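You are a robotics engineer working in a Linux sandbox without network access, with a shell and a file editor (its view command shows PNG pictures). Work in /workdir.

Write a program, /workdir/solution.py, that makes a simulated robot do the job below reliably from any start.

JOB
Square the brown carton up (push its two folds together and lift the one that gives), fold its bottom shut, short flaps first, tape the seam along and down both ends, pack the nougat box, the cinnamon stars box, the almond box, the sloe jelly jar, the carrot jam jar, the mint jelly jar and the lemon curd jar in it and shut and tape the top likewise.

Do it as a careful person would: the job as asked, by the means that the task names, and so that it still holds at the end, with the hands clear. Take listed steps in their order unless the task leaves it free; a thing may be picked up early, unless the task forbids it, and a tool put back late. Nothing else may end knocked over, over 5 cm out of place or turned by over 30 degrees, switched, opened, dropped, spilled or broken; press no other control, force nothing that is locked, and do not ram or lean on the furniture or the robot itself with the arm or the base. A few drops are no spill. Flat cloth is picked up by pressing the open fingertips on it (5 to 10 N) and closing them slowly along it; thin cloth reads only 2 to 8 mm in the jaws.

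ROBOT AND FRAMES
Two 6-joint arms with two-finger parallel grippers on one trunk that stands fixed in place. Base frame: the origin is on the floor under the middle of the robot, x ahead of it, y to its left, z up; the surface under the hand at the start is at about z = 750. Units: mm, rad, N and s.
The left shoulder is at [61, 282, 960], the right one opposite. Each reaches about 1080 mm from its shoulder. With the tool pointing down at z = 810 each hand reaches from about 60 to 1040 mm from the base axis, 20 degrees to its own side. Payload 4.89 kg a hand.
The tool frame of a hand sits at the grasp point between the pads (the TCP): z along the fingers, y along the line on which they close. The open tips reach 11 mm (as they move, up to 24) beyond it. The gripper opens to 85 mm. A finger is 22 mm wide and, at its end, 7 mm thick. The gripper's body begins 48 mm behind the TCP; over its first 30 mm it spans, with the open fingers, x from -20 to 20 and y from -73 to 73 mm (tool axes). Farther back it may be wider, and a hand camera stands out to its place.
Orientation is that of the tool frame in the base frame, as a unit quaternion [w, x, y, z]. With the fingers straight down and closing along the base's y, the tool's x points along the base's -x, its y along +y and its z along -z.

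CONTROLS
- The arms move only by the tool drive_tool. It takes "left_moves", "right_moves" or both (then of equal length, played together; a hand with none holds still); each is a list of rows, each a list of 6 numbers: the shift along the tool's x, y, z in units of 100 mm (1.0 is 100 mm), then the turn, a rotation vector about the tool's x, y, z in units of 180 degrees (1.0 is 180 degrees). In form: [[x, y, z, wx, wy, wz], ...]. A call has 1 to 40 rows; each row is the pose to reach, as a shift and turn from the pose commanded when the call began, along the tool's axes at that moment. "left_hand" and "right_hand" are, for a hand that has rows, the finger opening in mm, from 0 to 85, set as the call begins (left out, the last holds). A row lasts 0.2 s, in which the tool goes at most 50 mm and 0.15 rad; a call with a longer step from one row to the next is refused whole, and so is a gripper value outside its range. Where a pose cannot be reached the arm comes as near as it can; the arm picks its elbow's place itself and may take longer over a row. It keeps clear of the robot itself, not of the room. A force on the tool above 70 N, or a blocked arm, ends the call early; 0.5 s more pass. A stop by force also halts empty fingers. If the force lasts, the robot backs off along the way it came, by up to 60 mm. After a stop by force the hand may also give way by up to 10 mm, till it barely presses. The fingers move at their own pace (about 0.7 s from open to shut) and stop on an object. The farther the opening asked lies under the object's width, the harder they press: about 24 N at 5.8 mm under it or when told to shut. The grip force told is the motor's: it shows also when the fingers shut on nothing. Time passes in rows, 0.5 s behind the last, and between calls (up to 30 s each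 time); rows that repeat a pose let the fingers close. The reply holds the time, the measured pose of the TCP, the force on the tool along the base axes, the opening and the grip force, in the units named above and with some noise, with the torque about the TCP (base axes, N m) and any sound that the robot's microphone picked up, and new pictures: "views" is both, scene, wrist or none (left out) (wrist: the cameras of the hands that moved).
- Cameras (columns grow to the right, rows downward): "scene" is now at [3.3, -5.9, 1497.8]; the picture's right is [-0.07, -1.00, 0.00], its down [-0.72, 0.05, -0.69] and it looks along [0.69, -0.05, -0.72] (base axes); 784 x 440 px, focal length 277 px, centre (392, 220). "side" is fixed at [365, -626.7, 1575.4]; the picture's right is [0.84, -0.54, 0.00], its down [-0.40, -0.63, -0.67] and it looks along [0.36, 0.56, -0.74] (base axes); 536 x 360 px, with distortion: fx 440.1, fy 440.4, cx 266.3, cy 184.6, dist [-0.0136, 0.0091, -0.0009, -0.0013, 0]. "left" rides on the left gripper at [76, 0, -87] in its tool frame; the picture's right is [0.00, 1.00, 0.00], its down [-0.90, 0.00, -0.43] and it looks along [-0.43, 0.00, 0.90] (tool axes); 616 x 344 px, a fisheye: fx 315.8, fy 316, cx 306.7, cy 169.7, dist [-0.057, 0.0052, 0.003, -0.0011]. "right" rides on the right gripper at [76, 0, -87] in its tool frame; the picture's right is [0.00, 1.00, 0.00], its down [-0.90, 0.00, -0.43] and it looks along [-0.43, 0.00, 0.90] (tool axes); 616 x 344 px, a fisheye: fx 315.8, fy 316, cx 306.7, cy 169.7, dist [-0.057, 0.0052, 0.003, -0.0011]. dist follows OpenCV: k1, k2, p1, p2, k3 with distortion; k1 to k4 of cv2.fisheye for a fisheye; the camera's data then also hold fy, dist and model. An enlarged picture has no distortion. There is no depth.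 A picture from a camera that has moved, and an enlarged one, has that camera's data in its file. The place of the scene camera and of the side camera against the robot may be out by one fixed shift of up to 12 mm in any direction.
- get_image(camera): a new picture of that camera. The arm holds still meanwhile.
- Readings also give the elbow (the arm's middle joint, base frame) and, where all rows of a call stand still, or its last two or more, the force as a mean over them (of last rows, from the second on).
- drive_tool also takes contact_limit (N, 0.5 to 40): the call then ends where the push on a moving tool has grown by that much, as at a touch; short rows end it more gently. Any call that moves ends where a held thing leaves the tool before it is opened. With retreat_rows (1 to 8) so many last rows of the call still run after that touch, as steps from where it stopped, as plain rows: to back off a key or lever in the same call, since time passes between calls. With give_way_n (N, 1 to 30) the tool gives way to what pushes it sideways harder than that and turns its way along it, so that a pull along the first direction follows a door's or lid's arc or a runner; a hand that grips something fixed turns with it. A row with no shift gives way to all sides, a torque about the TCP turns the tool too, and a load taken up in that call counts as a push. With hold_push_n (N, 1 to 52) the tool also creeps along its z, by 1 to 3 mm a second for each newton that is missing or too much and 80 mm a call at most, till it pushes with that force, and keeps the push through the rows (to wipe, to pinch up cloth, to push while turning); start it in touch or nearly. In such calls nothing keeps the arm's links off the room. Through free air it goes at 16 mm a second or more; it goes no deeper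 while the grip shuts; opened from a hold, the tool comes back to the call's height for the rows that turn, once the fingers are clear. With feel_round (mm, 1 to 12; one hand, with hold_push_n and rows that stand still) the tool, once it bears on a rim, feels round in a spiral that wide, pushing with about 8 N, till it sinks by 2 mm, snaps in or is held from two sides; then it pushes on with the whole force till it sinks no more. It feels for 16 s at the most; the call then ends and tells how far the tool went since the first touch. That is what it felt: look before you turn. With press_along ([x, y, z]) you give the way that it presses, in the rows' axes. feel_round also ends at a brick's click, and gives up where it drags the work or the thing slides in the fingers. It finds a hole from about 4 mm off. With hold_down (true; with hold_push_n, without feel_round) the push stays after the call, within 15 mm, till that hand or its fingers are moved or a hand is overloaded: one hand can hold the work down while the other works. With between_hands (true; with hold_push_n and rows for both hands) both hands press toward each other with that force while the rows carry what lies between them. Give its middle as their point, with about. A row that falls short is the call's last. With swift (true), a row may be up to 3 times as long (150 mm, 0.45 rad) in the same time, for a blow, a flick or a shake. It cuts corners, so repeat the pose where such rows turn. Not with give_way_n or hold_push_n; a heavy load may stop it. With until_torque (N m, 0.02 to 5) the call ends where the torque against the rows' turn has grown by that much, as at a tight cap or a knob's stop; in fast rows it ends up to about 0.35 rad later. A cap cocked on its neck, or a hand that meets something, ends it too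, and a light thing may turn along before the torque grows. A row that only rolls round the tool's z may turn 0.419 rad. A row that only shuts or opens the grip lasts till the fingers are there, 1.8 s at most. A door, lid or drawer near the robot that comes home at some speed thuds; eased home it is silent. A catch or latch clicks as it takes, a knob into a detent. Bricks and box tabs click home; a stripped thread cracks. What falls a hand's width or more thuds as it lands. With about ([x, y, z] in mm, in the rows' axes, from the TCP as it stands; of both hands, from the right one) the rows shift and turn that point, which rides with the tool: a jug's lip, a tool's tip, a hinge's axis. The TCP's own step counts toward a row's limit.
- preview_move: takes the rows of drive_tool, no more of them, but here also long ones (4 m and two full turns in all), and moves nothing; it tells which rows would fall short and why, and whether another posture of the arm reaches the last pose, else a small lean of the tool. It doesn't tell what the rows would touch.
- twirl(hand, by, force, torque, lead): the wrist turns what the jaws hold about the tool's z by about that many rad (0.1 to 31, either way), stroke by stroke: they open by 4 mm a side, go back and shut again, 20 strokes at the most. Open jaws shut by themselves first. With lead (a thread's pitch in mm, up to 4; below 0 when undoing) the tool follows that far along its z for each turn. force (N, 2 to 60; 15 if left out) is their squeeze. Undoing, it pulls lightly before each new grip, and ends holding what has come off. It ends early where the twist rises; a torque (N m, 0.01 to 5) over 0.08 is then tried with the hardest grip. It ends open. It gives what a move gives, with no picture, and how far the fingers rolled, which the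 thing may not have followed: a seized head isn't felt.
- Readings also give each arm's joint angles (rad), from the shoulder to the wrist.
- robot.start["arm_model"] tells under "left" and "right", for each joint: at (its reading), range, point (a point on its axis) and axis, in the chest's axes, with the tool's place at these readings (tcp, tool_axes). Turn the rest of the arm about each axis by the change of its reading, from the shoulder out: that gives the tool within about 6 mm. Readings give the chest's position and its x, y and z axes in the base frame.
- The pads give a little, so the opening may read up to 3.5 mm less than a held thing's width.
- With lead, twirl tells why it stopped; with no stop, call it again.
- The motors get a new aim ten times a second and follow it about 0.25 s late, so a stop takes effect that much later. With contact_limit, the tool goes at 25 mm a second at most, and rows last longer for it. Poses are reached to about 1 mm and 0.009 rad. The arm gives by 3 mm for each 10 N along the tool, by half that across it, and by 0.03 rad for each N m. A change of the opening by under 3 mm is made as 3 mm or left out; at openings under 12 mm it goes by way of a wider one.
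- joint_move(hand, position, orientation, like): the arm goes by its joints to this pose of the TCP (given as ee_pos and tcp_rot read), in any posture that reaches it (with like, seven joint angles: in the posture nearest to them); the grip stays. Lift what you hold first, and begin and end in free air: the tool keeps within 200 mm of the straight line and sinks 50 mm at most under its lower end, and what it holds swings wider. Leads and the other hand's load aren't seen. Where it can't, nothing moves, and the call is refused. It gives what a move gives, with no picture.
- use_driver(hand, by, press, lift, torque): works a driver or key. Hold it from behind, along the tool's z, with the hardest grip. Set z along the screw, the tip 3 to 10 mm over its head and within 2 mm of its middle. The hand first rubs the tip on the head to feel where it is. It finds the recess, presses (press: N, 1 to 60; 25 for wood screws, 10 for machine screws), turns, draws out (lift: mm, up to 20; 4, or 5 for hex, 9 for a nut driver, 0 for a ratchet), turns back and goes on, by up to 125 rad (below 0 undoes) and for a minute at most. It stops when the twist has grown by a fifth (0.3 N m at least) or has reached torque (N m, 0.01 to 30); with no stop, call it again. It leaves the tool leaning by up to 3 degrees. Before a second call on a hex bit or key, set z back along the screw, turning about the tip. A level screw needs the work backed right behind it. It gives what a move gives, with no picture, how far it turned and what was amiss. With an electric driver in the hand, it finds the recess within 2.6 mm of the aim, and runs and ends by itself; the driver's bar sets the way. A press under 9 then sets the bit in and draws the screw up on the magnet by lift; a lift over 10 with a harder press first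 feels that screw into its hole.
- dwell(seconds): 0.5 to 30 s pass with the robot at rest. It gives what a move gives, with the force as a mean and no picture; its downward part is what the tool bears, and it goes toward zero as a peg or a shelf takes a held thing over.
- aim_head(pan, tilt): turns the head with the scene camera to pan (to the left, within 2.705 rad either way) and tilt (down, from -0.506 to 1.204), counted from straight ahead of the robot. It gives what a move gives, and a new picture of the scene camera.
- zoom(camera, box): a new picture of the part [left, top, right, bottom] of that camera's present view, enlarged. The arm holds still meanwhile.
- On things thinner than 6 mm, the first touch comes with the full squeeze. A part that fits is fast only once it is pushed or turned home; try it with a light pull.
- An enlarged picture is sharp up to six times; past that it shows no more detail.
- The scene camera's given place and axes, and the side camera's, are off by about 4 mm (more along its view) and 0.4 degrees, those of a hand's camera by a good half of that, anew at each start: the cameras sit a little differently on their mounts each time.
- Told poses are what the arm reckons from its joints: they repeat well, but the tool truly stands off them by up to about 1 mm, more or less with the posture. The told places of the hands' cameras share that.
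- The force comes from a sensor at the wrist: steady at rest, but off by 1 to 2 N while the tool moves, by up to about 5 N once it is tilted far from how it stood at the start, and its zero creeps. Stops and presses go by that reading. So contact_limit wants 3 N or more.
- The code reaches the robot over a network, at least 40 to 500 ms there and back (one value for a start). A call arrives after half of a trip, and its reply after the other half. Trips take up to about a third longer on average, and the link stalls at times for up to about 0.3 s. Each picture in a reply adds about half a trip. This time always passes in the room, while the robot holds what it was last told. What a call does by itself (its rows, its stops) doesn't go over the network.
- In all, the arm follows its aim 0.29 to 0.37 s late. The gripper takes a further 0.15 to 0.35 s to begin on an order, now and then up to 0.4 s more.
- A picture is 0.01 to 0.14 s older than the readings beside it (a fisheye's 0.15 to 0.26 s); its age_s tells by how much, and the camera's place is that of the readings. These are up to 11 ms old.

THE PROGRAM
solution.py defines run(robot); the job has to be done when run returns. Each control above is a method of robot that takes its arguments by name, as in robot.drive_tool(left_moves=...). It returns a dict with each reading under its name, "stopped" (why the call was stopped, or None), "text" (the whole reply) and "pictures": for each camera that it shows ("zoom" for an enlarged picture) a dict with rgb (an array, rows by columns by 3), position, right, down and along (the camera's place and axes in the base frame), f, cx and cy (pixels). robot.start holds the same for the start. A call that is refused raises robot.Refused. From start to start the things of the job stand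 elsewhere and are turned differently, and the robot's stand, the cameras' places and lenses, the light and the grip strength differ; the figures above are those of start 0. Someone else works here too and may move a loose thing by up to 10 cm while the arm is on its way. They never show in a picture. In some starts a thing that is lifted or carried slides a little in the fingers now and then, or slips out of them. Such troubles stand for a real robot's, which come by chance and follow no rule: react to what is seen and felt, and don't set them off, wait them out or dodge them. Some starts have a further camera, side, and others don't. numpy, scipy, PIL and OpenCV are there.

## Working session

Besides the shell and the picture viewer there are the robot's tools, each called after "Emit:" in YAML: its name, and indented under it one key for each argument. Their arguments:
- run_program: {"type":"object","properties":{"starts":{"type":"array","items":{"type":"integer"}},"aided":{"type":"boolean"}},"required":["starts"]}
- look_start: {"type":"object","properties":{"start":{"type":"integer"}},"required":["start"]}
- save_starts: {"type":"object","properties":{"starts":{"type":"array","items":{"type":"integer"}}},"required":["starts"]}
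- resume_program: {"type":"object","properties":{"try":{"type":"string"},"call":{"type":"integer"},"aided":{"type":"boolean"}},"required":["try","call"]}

Start 0 reads:
time: 0.0
left_ee_pos: [602.8, 290.2, 1077.4]
left_tcp_rot: [0.0, 0.0, 1.0, 0.0]
left_ft_force: [0.0, 0.0, 0.0]
left_ft_torque: [0.0, 0.0, 0.0]
left_gripper_width: 85.2
left_grasp_force: 0.0
left_joint angles: [-0.007, 0.129, 0.0, 1.6, 1.73, 1.571, -0.007]
left_elbow: [115.0, 413.1, 1380.9]
right_ee_pos: [458.3, -123.1, 1183.0]
right_tcp_rot: [0.001, 0.0, 1.0, 0.0]
right_ft_force: [0.0, 0.0, 0.0]
right_ft_torque: [0.0, 0.0, 0.0]
right_gripper_width: 85.2
right_grasp_force: 0.0
right_joint angles: [0.368, -0.028, 0.0, 1.497, 1.47, 1.571, 0.367]
right_elbow: [45.9, -417.9, 1385.0]
chest position: [-0.0, 0.0, 960.1]
chest axes: [[1.0, 0.0, 0.0], [0.0, 1.0, 0.0], [0.0, 0.0, 1.0]]
head pan, tilt: [-0.066, 0.806]
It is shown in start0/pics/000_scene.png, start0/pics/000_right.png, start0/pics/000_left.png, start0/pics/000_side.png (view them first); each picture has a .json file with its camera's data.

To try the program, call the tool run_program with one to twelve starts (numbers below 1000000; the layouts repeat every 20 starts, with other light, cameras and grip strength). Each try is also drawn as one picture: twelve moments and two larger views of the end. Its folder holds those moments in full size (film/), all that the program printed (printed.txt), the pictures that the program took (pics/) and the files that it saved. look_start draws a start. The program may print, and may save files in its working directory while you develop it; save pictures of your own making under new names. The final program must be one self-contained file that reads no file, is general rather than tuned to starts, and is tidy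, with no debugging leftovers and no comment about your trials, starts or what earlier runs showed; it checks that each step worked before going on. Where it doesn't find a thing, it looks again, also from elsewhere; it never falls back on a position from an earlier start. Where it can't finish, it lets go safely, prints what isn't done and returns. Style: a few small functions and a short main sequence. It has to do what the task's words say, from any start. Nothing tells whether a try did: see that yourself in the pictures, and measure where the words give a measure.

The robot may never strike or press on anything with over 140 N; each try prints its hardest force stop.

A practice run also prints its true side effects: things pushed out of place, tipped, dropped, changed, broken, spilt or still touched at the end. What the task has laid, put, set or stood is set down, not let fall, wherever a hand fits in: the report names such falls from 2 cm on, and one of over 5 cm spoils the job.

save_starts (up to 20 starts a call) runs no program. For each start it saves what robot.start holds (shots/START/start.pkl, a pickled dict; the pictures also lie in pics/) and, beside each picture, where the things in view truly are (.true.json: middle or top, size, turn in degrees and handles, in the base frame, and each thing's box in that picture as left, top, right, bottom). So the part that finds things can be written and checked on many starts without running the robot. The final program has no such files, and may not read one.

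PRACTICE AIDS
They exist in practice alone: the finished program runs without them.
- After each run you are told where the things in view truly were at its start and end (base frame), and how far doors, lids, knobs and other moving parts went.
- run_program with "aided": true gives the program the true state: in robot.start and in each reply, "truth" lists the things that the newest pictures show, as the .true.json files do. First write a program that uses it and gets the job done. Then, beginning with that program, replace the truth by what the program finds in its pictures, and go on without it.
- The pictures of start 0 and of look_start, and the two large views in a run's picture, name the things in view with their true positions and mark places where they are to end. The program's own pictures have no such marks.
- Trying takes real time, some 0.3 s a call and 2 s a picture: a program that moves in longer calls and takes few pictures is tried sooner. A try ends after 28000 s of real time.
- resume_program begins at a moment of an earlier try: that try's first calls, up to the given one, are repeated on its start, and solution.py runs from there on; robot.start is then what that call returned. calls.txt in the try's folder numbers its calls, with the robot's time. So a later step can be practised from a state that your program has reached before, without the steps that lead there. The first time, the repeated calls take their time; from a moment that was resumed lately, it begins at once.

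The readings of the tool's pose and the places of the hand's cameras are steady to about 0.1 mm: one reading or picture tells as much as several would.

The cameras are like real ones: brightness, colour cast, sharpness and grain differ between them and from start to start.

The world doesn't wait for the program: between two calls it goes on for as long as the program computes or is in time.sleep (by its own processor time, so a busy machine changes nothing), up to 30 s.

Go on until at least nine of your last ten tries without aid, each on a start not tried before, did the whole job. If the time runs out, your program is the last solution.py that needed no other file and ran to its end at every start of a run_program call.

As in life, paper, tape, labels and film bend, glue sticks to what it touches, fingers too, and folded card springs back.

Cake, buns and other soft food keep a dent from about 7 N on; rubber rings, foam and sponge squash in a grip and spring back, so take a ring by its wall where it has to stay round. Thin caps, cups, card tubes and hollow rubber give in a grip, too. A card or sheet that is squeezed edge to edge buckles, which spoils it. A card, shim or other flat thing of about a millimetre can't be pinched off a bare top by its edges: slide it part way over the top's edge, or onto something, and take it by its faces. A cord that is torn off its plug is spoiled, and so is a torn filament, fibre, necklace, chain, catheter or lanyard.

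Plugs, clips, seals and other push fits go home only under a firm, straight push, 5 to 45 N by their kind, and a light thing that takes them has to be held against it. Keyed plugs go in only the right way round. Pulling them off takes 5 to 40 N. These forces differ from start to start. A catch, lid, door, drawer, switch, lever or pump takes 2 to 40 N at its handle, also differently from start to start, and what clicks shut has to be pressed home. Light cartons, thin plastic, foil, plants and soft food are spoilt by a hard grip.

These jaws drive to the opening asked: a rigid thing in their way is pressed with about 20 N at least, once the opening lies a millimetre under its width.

```bash
cd /workdir; ls -laR . | head -50; cat start0/pics/*.json; nproc; free -g; python3 -c "import cv2, scipy, numpy; print(cv2.__version__, scipy.__version__, numpy.__version__)"
```

```text
.:
total 16
drwxr-xr-x  4 agent agent 4096 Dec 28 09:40 .
drwxr-xr-x 22 root  root  4096 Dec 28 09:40 ..
drwxr-xr-x  2 agent agent 4096 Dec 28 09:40 pics
drwxr-xr-x  3 agent agent 4096 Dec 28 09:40 start0

./pics:
total 8
drwxr-xr-x 2 agent agent 4096 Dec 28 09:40 .
drwxr-xr-x 4 agent agent 4096 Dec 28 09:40 ..

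./start0:
total 12
drwxr-xr-x 3 agent agent 4096 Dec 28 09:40 .
drwxr-xr-x 4 agent agent 4096 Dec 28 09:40 ..
drwxr-xr-x 2 agent agent 4096 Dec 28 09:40 pics

./start0/pics:
total 1544
drwxr-xr-x 2 agent agent   4096 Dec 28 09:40 .
drwxr-xr-x 3 agent agent   4096 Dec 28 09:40 ..
-rw-r--r-- 1 agent agent    268 Jan  1  1970 000_left.json
-rw-r--r-- 1 agent agent 367898 Jan  1  1970 000_left.png
-rw-r--r-- 1 agent agent    267 Jan  1  1970 000_right.json
-rw-r--r-- 1 agent agent 336680 Jan  1  1970 000_right.png
-rw-r--r-- 1 agent agent    192 Jan  1  1970 000_scene.json
-rw-r--r-- 1 agent agent 494358 Jan  1  1970 000_scene.png
-rw-r--r-- 1 agent agent    276 Jan  1  1970 000_side.json
-rw-r--r-- 1 agent agent 350496 Jan  1  1970 000_side.png
{"position": [526.9, 289.8, 1164.2], "right": [-0.0019, 1.0, 0.0007], "down": [0.9026, 0.0013, 0.4306], "along": [0.4306, 0.0014, -0.9026], "f": 315.8, "cx": 306.7, "cy": 169.7, "fy": 316.0, "dist": [-0.057, 0.0052, 0.003, -0.0011], "model": "fisheye", "age_s": 0.165}{"position": [382.3, -123.9, 1270.0], "right": [-0.0008, 1.0, 0.0018], "down": [0.9021, -0.0, 0.4316], "along": [0.4316, 0.0019, -0.9021], "f": 315.8, "cx": 306.7, "cy": 169.7, "fy": 316.0, "dist": [-0.057, 0.0052, 0.003, -0.0011], "model": "fisheye", "age_s": 0.218}{"position": [3.3, -5.9, 1497.8], "right": [-0.0665, -0.9978, 0.0], "down": [-0.7198, 0.048, -0.6925], "along": [0.691, -0.0461, -0.7214], "f": 277.3, "cx": 392.0, "cy": 220.0, "age_s": 0.037}{"position": [365.0, -626.7, 1575.4], "right": [0.8401, -0.5424, 0.0], "down": [-0.4036, -0.6251, -0.6681], "along": [0.3624, 0.5613, -0.744], "f": 440.1, "cx": 266.3, "cy": 184.6, "fy": 440.4, "dist": [-0.0136, 0.0091, -0.0009, -0.0013, 0], "model": "radial", "age_s": 0.027}2
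               total        used        free      shared  buff/cache   available
Mem:               3           0           3           0           0           3
Swap:              0           0           0
4.12.0 1.16.1 2.3.5
```

View /workdir/start0/pics/000_scene.png

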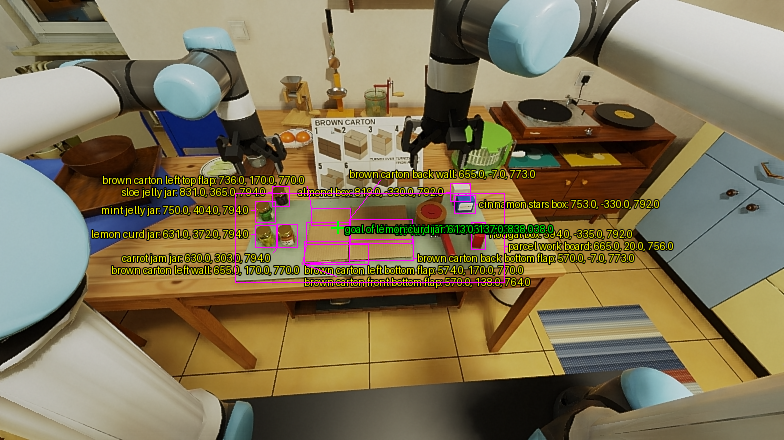

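View /workdir/start0/pics/000_right.png

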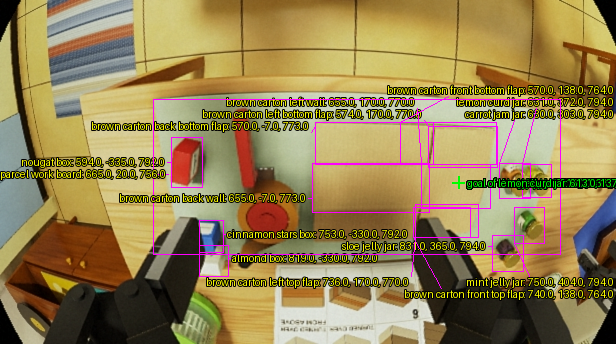

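View /workdir/start0/pics/000_left.png

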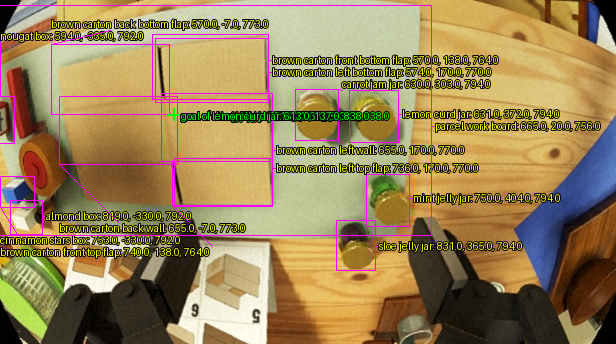

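View /workdir/start0/pics/000_side.png

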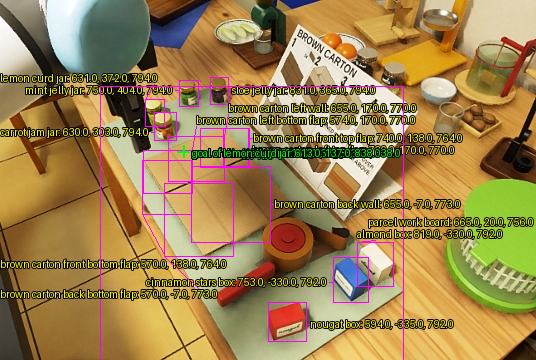

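Emit:
save_starts:
  starts: [0,1,2,3,4,5,6,7,8,9,10,11,12,13,14,15,16,17,18,19]

```text
shots/0: start.pkl, pics/000_scene.true.json, pics/000_right.true.json, pics/000_left.true.json, pics/000_side.true.json
shots/1: start.pkl, pics/000_scene.true.json, pics/000_right.true.json, pics/000_left.true.json, pics/000_side.true.json
shots/2: start.pkl, pics/000_scene.true.json, pics/000_right.true.json, pics/000_left.true.json, pics/000_side.true.json
shots/3: start.pkl, pics/000_scene.true.json, pics/000_right.true.json, pics/000_left.true.json, pics/000_side.true.json
shots/4: start.pkl, pics/000_scene.true.json, pics/000_right.true.json, pics/000_left.true.json, pics/000_side.true.json
shots/5: start.pkl, pics/000_scene.true.json, pics/000_right.true.json, pics/000_left.true.json, pics/000_side.true.json
shots/6: start.pkl, pics/000_scene.true.json, pics/000_right.true.json, pics/000_left.true.json, pics/000_side.true.json
shots/7: start.pkl, pics/000_scene.true.json, pics/000_right.true.json, pics/000_left.true.json, pics/000_side.true.json
shots/8: start.pkl, pics/000_scene.true.json, pics/000_right.true.json, pics/000_left.true.json, pics/000_side.true.json
shots/9: start.pkl, pics/000_scene.true.json, pics/000_right.true.json, pics/000_left.true.json, pics/000_side.true.json
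shots/10: start.pkl, pics/000_scene.true.json, pics/000_right.true.json, pics/000_left.true.json, pics/000_side.true.json
shots/11: start.pkl, pics/000_scene.true.json, pics/000_right.true.json, pics/000_left.true.json, pics/000_side.true.json
shots/12: start.pkl, pics/000_scene.true.json, pics/000_right.true.json, pics/000_left.true.json, pics/000_side.true.json
shots/13: start.pkl, pics/000_scene.true.json, pics/000_right.true.json, pics/000_left.true.json, pics/000_side.true.json
shots/14: start.pkl, pics/000_scene.true.json, pics/000_right.true.json, pics/000_left.true.json, pics/000_side.true.json
shots/15: start.pkl, pics/000_scene.true.json, pics/000_right.true.json, pics/000_left.true.json, pics/000_side.true.json
shots/16: start.pkl, pics/000_scene.true.json, pics/000_right.true.json, pics/000_left.true.json, pics/000_side.true.json
shots/17: start.pkl, pics/000_scene.true.json, pics/000_right.true.json, pics/000_left.true.json, pics/000_side.true.json
shots/18: start.pkl, pics/000_scene.true.json, pics/000_right.true.json, pics/000_left.true.json, pics/000_side.true.json
shots/19: start.pkl, pics/000_scene.true.json, pics/000_right.true.json, pics/000_left.true.json, pics/000_side.true.json
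```

```bash
cd /workdir; ls shots/0 shots/0/pics; python3 - <<'E'
import json,pickle
for c in ['scene','right','left','side']:
    d=json.load(open(f'shots/0/pics/000_{c}.true.json'))
    print(c)
    if c=='scene' or c=='right':
        for t in (d if isinstance(d,list) else d.items()): print(t)
s=pickle.load(open('shots/0/start.pkl','rb'))
for k,v in s.items():
    if k!='pictures': print(k,':',v)
print({k:list(v.keys()) for k,v in s['pictures'].items()})
E
```

```text
shots/0:
pics
start.pkl

shots/0/pics:
000_left.json
000_left.png
000_left.true.json
000_right.json
000_right.png
000_right.true.json
000_scene.json
000_scene.png
000_scene.true.json
000_side.json
000_side.png
000_side.true.json
scene
('time_s', 0.0)
('things', [{'name': 'nougat box', 'centre': [594.0, -335.0, 792.0], 'size': [62.0, 34.0, 60.0], 'yaw': 165.0, 'tilt': 0, 'foot_top_z': [762.0, 822.0], 'box': [471, 222, 485, 249]}, {'name': 'brown carton inside', 'top': [613.0, 137.0, 838.0], 'size': [198.0, 133.0], 'yaw': -90.0}, {'name': 'cinnamon stars box', 'centre': [753.0, -330.0, 792.0], 'size': [62.0, 34.0, 60.0], 'yaw': -90.0, 'tilt': 0, 'foot_top_z': [762.0, 822.0], 'box': [454, 195, 475, 213]}, {'name': 'almond box', 'centre': [819.0, -330.0, 792.0], 'size': [62.0, 34.0, 60.0], 'yaw': -90.0, 'tilt': 0, 'foot_top_z': [762.0, 822.0], 'box': [450, 183, 470, 201]}, {'name': 'sloe jelly jar', 'centre': [831.0, 365.0, 794.0], 'size': [50.0, 49.0, 64.0], 'yaw': 56.0, 'tilt': 0, 'foot_top_z': [762.0, 826.0], 'box': [272, 186, 289, 206]}, {'name': 'carrot jam jar', 'centre': [630.0, 303.0, 794.0], 'size': [50.0, 49.0, 64.0], 'yaw': -90.0, 'tilt': 0, 'foot_top_z': [762.0, 826.0], 'box': [277, 224, 297, 247]}, {'name': 'mint jelly jar', 'centre': [750.0, 404.0, 794.0], 'size': [50.0, 49.0, 64.0], 'yaw': 24.0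, 'tilt': 0, 'foot_top_z': [762.0, 826.0], 'box': [255, 201, 275, 222]}, {'name': 'lemon curd jar', 'centre': [631.0, 372.0, 794.0], 'size': [50.0, 49.0, 64.0], 'yaw': -166.0, 'tilt': 0, 'foot_top_z': [762.0, 826.0], 'box': [255, 225, 276, 247]}, {'name': 'brown carton left bottom flap', 'centre': [574.0, 170.0, 770.0], 'handles': [[545.0, 147.0, 771.0]], 'moves': 'turns', 'axis': [0.0, -1.0, 0.03], 'pivot': [611.0, 170.0, 770.0], 'now': 0.2, 'shut_open': [90.0, 0.0], 'box': [304, 241, 349, 262]}, {'name': 'brown carton left wall', 'centre': [655.0, 170.0, 770.0], 'moves': 'turns', 'axis': [-1.0, 0.0, 0.0], 'pivot': [655.0, 98.0, 771.0], 'now': 2.0, 'shut_open': [90.0, 0.0], 'box': [306, 222, 350, 244]}, {'name': 'brown carton front bottom flap', 'centre': [570.0, 138.0, 764.0], 'handles': [[541.0, 172.0, 764.0]], 'moves': 'turns', 'axis': [0.0, 1.0, 0.0], 'pivot': [607.0, 138.0, 764.0], 'now': -0.1, 'shut_open': [90.0, 0.0], 'box': [304, 244, 368, 264]}, {'name': 'brown carton left top flap', 'centre': [736.0, 170.0, 770.0], 'handles': [[765.0, 170.0, 770.0]], 'moves': 'turns', 'axis': [0.0, 1.0, -0.03], 'pivot': [699.0, 170.0, 770.0], 'now': 0.2, 'shut_open': [90.0, 0.0], 'box': [311, 208, 350, 225]}, {'name': 'brown carton front top flap', 'centre': [740.0, 138.0, 764.0], 'handles': [[769.0, 138.0, 764.0]], 'moves': 'turns', 'axis': [0.0, -1.0, 0.0], 'pivot': [703.0, 138.0, 764.0], 'now': -0.1, 'shut_open': [90.0, 0.0]}, {'name': 'parcel work board', 'centre': [665.0, 20.0, 756.0], 'size': [840.0, 360.0, 12.0], 'yaw': -90.0, 'tilt': 0, 'foot_top_z': [750.0, 762.0], 'box': [235, 193, 504, 282]}, {'name': 'brown carton back bottom flap', 'centre': [570.0, -7.0, 773.0], 'handles': [[541.0, -41.0, 773.0]], 'moves': 'turns', 'axis': [0.0, -1.0, 0.0], 'pivot': [607.0, -7.0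, 773.0], 'now': 0.2, 'shut_open': [90.0, 0.0], 'box': [349, 239, 413, 260]}, {'name': 'brown carton back wall', 'centre': [655.0, -7.0, 773.0], 'moves': 'turns', 'axis': [-1.0, 0.0, 0.0], 'pivot': [655.0, -112.0, 771.0], 'now': 178.0, 'shut_open': [90.0, 0.0], 'box': [349, 219, 412, 243]}])
right
('time_s', 0.0)
('things', [{'name': 'nougat box', 'centre': [594.0, -335.0, 792.0], 'size': [62.0, 34.0, 60.0], 'yaw': 165.0, 'tilt': 0, 'foot_top_z': [762.0, 822.0], 'box': [171, 137, 202, 187]}, {'name': 'brown carton inside', 'top': [613.0, 137.0, 838.0], 'size': [198.0, 133.0], 'yaw': -90.0}, {'name': 'cinnamon stars box', 'centre': [753.0, -330.0, 792.0], 'size': [62.0, 34.0, 60.0], 'yaw': -90.0, 'tilt': 0, 'foot_top_z': [762.0, 822.0], 'box': [199, 220, 223, 252]}, {'name': 'almond box', 'centre': [819.0, -330.0, 792.0], 'size': [62.0, 34.0, 60.0], 'yaw': -90.0, 'tilt': 0, 'foot_top_z': [762.0, 822.0], 'box': [199, 245, 228, 276]}, {'name': 'sloe jelly jar', 'centre': [831.0, 365.0, 794.0], 'size': [50.0, 49.0, 64.0], 'yaw': 56.0, 'tilt': 0, 'foot_top_z': [762.0, 826.0], 'box': [492, 235, 523, 271]}, {'name': 'carrot jam jar', 'centre': [630.0, 303.0, 794.0], 'size': [50.0, 49.0, 64.0], 'yaw': -90.0, 'tilt': 0, 'foot_top_z': [762.0, 826.0], 'box': [499, 163, 530, 198]}, {'name': 'mint jelly jar', 'centre': [750.0, 404.0, 794.0], 'size': [50.0, 49.0, 64.0], 'yaw': 24.0, 'tilt': 0, 'foot_top_z': [762.0, 826.0], 'box': [514, 207, 544, 243]}, {'name': 'lemon curd jar', 'centre': [631.0, 372.0, 794.0], 'size': [50.0, 49.0, 64.0], 'yaw': -166.0, 'tilt': 0, 'foot_top_z': [762.0, 826.0], 'box': [522, 164, 551, 197]}, {'name': 'brown carton left bottom flap', 'centre': [574.0, 170.0, 770.0], 'handles': [[545.0, 147.0, 771.0]], 'moves': 'turns', 'axis': [0.0, -1.0, 0.03], 'pivot':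 [611.0, 170.0, 770.0], 'now': 0.2, 'shut_open': [90.0, 0.0], 'box': [428, 126, 497, 167]}, {'name': 'brown carton left wall', 'centre': [655.0, 170.0, 770.0], 'moves': 'turns', 'axis': [-1.0, 0.0, 0.0], 'pivot': [655.0, 98.0, 771.0], 'now': 2.0, 'shut_open': [90.0, 0.0], 'box': [421, 164, 490, 208]}, {'name': 'brown carton front bottom flap', 'centre': [570.0, 138.0, 764.0], 'handles': [[541.0, 172.0, 764.0]], 'moves': 'turns', 'axis': [0.0, 1.0, 0.0], 'pivot': [607.0, 138.0, 764.0], 'now': -0.1, 'shut_open': [90.0, 0.0], 'box': [400, 122, 496, 164]}, {'name': 'brown carton left top flap', 'centre': [736.0, 170.0, 770.0], 'handles': [[765.0, 170.0, 770.0]], 'moves': 'turns', 'axis': [0.0, 1.0, -0.03], 'pivot': [699.0, 170.0, 770.0], 'now': 0.2, 'shut_open': [90.0, 0.0], 'box': [415, 204, 478, 237]}, {'name': 'brown carton front top flap', 'centre': [740.0, 138.0, 764.0], 'handles': [[769.0, 138.0, 764.0]], 'moves': 'turns', 'axis': [0.0, -1.0, 0.0], 'pivot': [703.0, 138.0, 764.0], 'now': -0.1, 'shut_open': [90.0, 0.0], 'box': [413, 207, 470, 237]}, {'name': 'parcel work board', 'centre': [665.0, 20.0, 756.0], 'size': [840.0, 360.0, 12.0], 'yaw': -90.0, 'tilt': 0, 'foot_top_z': [750.0, 762.0], 'box': [153, 99, 560, 254]}, {'name': 'brown carton back bottom flap', 'centre': [570.0, -7.0, 773.0], 'handles': [[541.0, -41.0, 773.0]], 'moves': 'turns', 'axis': [0.0, -1.0, 0.0], 'pivot': [607.0, -7.0, 773.0], 'now': 0.2, 'shut_open': [90.0, 0.0], 'box': [315, 122, 433, 164]}, {'name': 'brown carton back wall', 'centre': [655.0, -7.0, 773.0], 'moves': 'turns', 'axis': [-1.0, 0.0, 0.0], 'pivot': [655.0, -112.0, 771.0], 'now': 178.0, 'shut_open': [90.0, 0.0], 'box': [312, 163, 429, 212]}])
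left
side
stopped : None
text : time: 0.0
left_ee_pos: [602.8, 290.2, 1077.4]
left_tcp_rot: [0.0, 0.0, 1.0, 0.0]
left_ft_force: [0.0, 0.0, 0.0]
left_ft_torque: [0.0, 0.0, 0.0]
left_gripper_width: 85.2
left_grasp_force: 0.0
left_joint angles: [-0.007, 0.129, 0.0, 1.6, 1.73, 1.571, -0.007]
left_elbow: [115.0, 413.1, 1380.9]
right_ee_pos: [458.3, -123.1, 1183.0]
right_tcp_rot: [0.001, 0.0, 1.0, 0.0]
right_ft_force: [0.0, 0.0, 0.0]
right_ft_torque: [0.0, 0.0, 0.0]
right_gripper_width: 85.2
right_grasp_force: 0.0
right_joint angles: [0.368, -0.028, 0.0, 1.497, 1.47, 1.571, 0.367]
right_elbow: [45.9, -417.9, 1385.0]
chest position: [-0.0, 0.0, 960.1]
chest axes: [[1.0, 0.0, 0.0], [0.0, 1.0, 0.0], [0.0, 0.0, 1.0]]
head pan, tilt: [-0.066, 0.806]
time : 0.0
left_ee_pos : [602.8, 290.2, 1077.4]
left_tcp_rot : [0.0, 0.0, 1.0, 0.0]
left_ft_force : [0.0, 0.0, 0.0]
left_ft_torque : [0.0, 0.0, 0.0]
left_gripper_width : 85.2
left_grasp_force : 0.0
left_joint angles : [-0.007, 0.129, 0.0, 1.6, 1.73, 1.571, -0.007]
left_elbow : [115.0, 413.1, 1380.9]
right_ee_pos : [458.3, -123.1, 1183.0]
right_tcp_rot : [0.001, 0.0, 1.0, 0.0]
right_ft_force : [0.0, 0.0, 0.0]
right_ft_torque : [0.0, 0.0, 0.0]
right_gripper_width : 85.2
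right_grasp_force : 0.0
right_joint angles : [0.368, -0.028, 0.0, 1.497, 1.47, 1.571, 0.367]
right_elbow : [45.9, -417.9, 1385.0]
chest position : [-0.0, 0.0, 960.1]
chest axes : [[1.0, 0.0, 0.0], [0.0, 1.0, 0.0], [0.0, 0.0, 1.0]]
head pan, tilt : [-0.066, 0.806]
arm_model : {'left': {'at': [-0.00768, 0.12881, 0.0, 1.60082, 1.72997, 1.57045, -0.00681], 'range': [[-2.96706, 2.96706], [-1.65806, 1.95477], [0.0, 0.0], [0.03491, 2.86234], [-1.15192, 4.76475], [-2.96706, 2.96706], [-3.05433, 3.05433]], 'point': [[60.0, 420.0, 0.0], [61.1, 282.0, 0.0], [61.1, 282.0, 0.0], [114.7, 413.4, 421.5], [501.7, 416.4, 359.4], [502.7, 289.4, 359.4], [602.7, 290.1, 259.5]], 'axis': [[0.0, 0.0, -1.0], [-0.0077, 1.0, 0.0], [0.0, 0.0, 0.0], [-0.0077, 1.0, 0.0], [0.0077, -1.0, 0.0], [1.0, 0.0077, 0.0002], [-0.0002, 0.0003, 1.0]], 'slides': [False, False, False, False, False, False, False], 'tcp': [602.7, 290.1, 117.4], 'tool_axes': [[-1.0, -0.0009, -0.0002], [-0.0009, 1.0, -0.0003], [0.0002, -0.0003, -1.0]]}, 'right': {'at': [0.36739, -0.02827, 0.0, 1.49697, 1.46992, 1.57062, 0.36739], 'range': [[-2.96706, 2.96706], [-1.65806, 1.95477], [0.0, 0.0], [0.03491, 2.86234], [-1.15192, 4.76475], [-2.96706, 2.96706], [-3.05433, 3.05433]], 'point': [[60.0, -420.0, 0.0], [10.4, -291.2, 0.0], [10.4, -291.2, 0.0], [46.3, -417.8, 424.8], [410.2, -277.7, 464.8], [364.6, -159.2, 464.8], [458.0, -123.2, 364.9]], 'axis': [[0.0, 0.0, 1.0], [-0.3592, 0.9332, 0.0], [0.0, 0.0, 0.0], [-0.3592, 0.9332, 0.0], [0.3592, -0.9332, 0.0], [-0.9332, -0.3592, -0.0013], [0.0011, 0.0006, -1.0]], 'slides': [False, False, False, False, False, False, False], 'tcp': [458.2, -123.1, 222.9], 'tool_axes': [[-1.0, -0.0001, -0.0011], [-0.0001, 1.0, 0.0006], [0.0011, 0.0006, -1.0]]}}
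{'scene': ['position', 'right', 'down', 'along', 'f', 'cx', 'cy', 'age_s', 'rgb'], 'right': ['position', 'right', 'down', 'along', 'f', 'cx', 'cy', 'fy', 'dist', 'model', 'age_s', 'rgb'], 'left': ['position', 'right', 'down', 'along', 'f', 'cx', 'cy', 'fy', 'dist', 'model', 'age_s', 'rgb'], 'side': ['position', 'right', 'down', 'along', 'f', 'cx', 'cy', 'fy', 'dist', 'model', 'age_s', 'rgb']}
```

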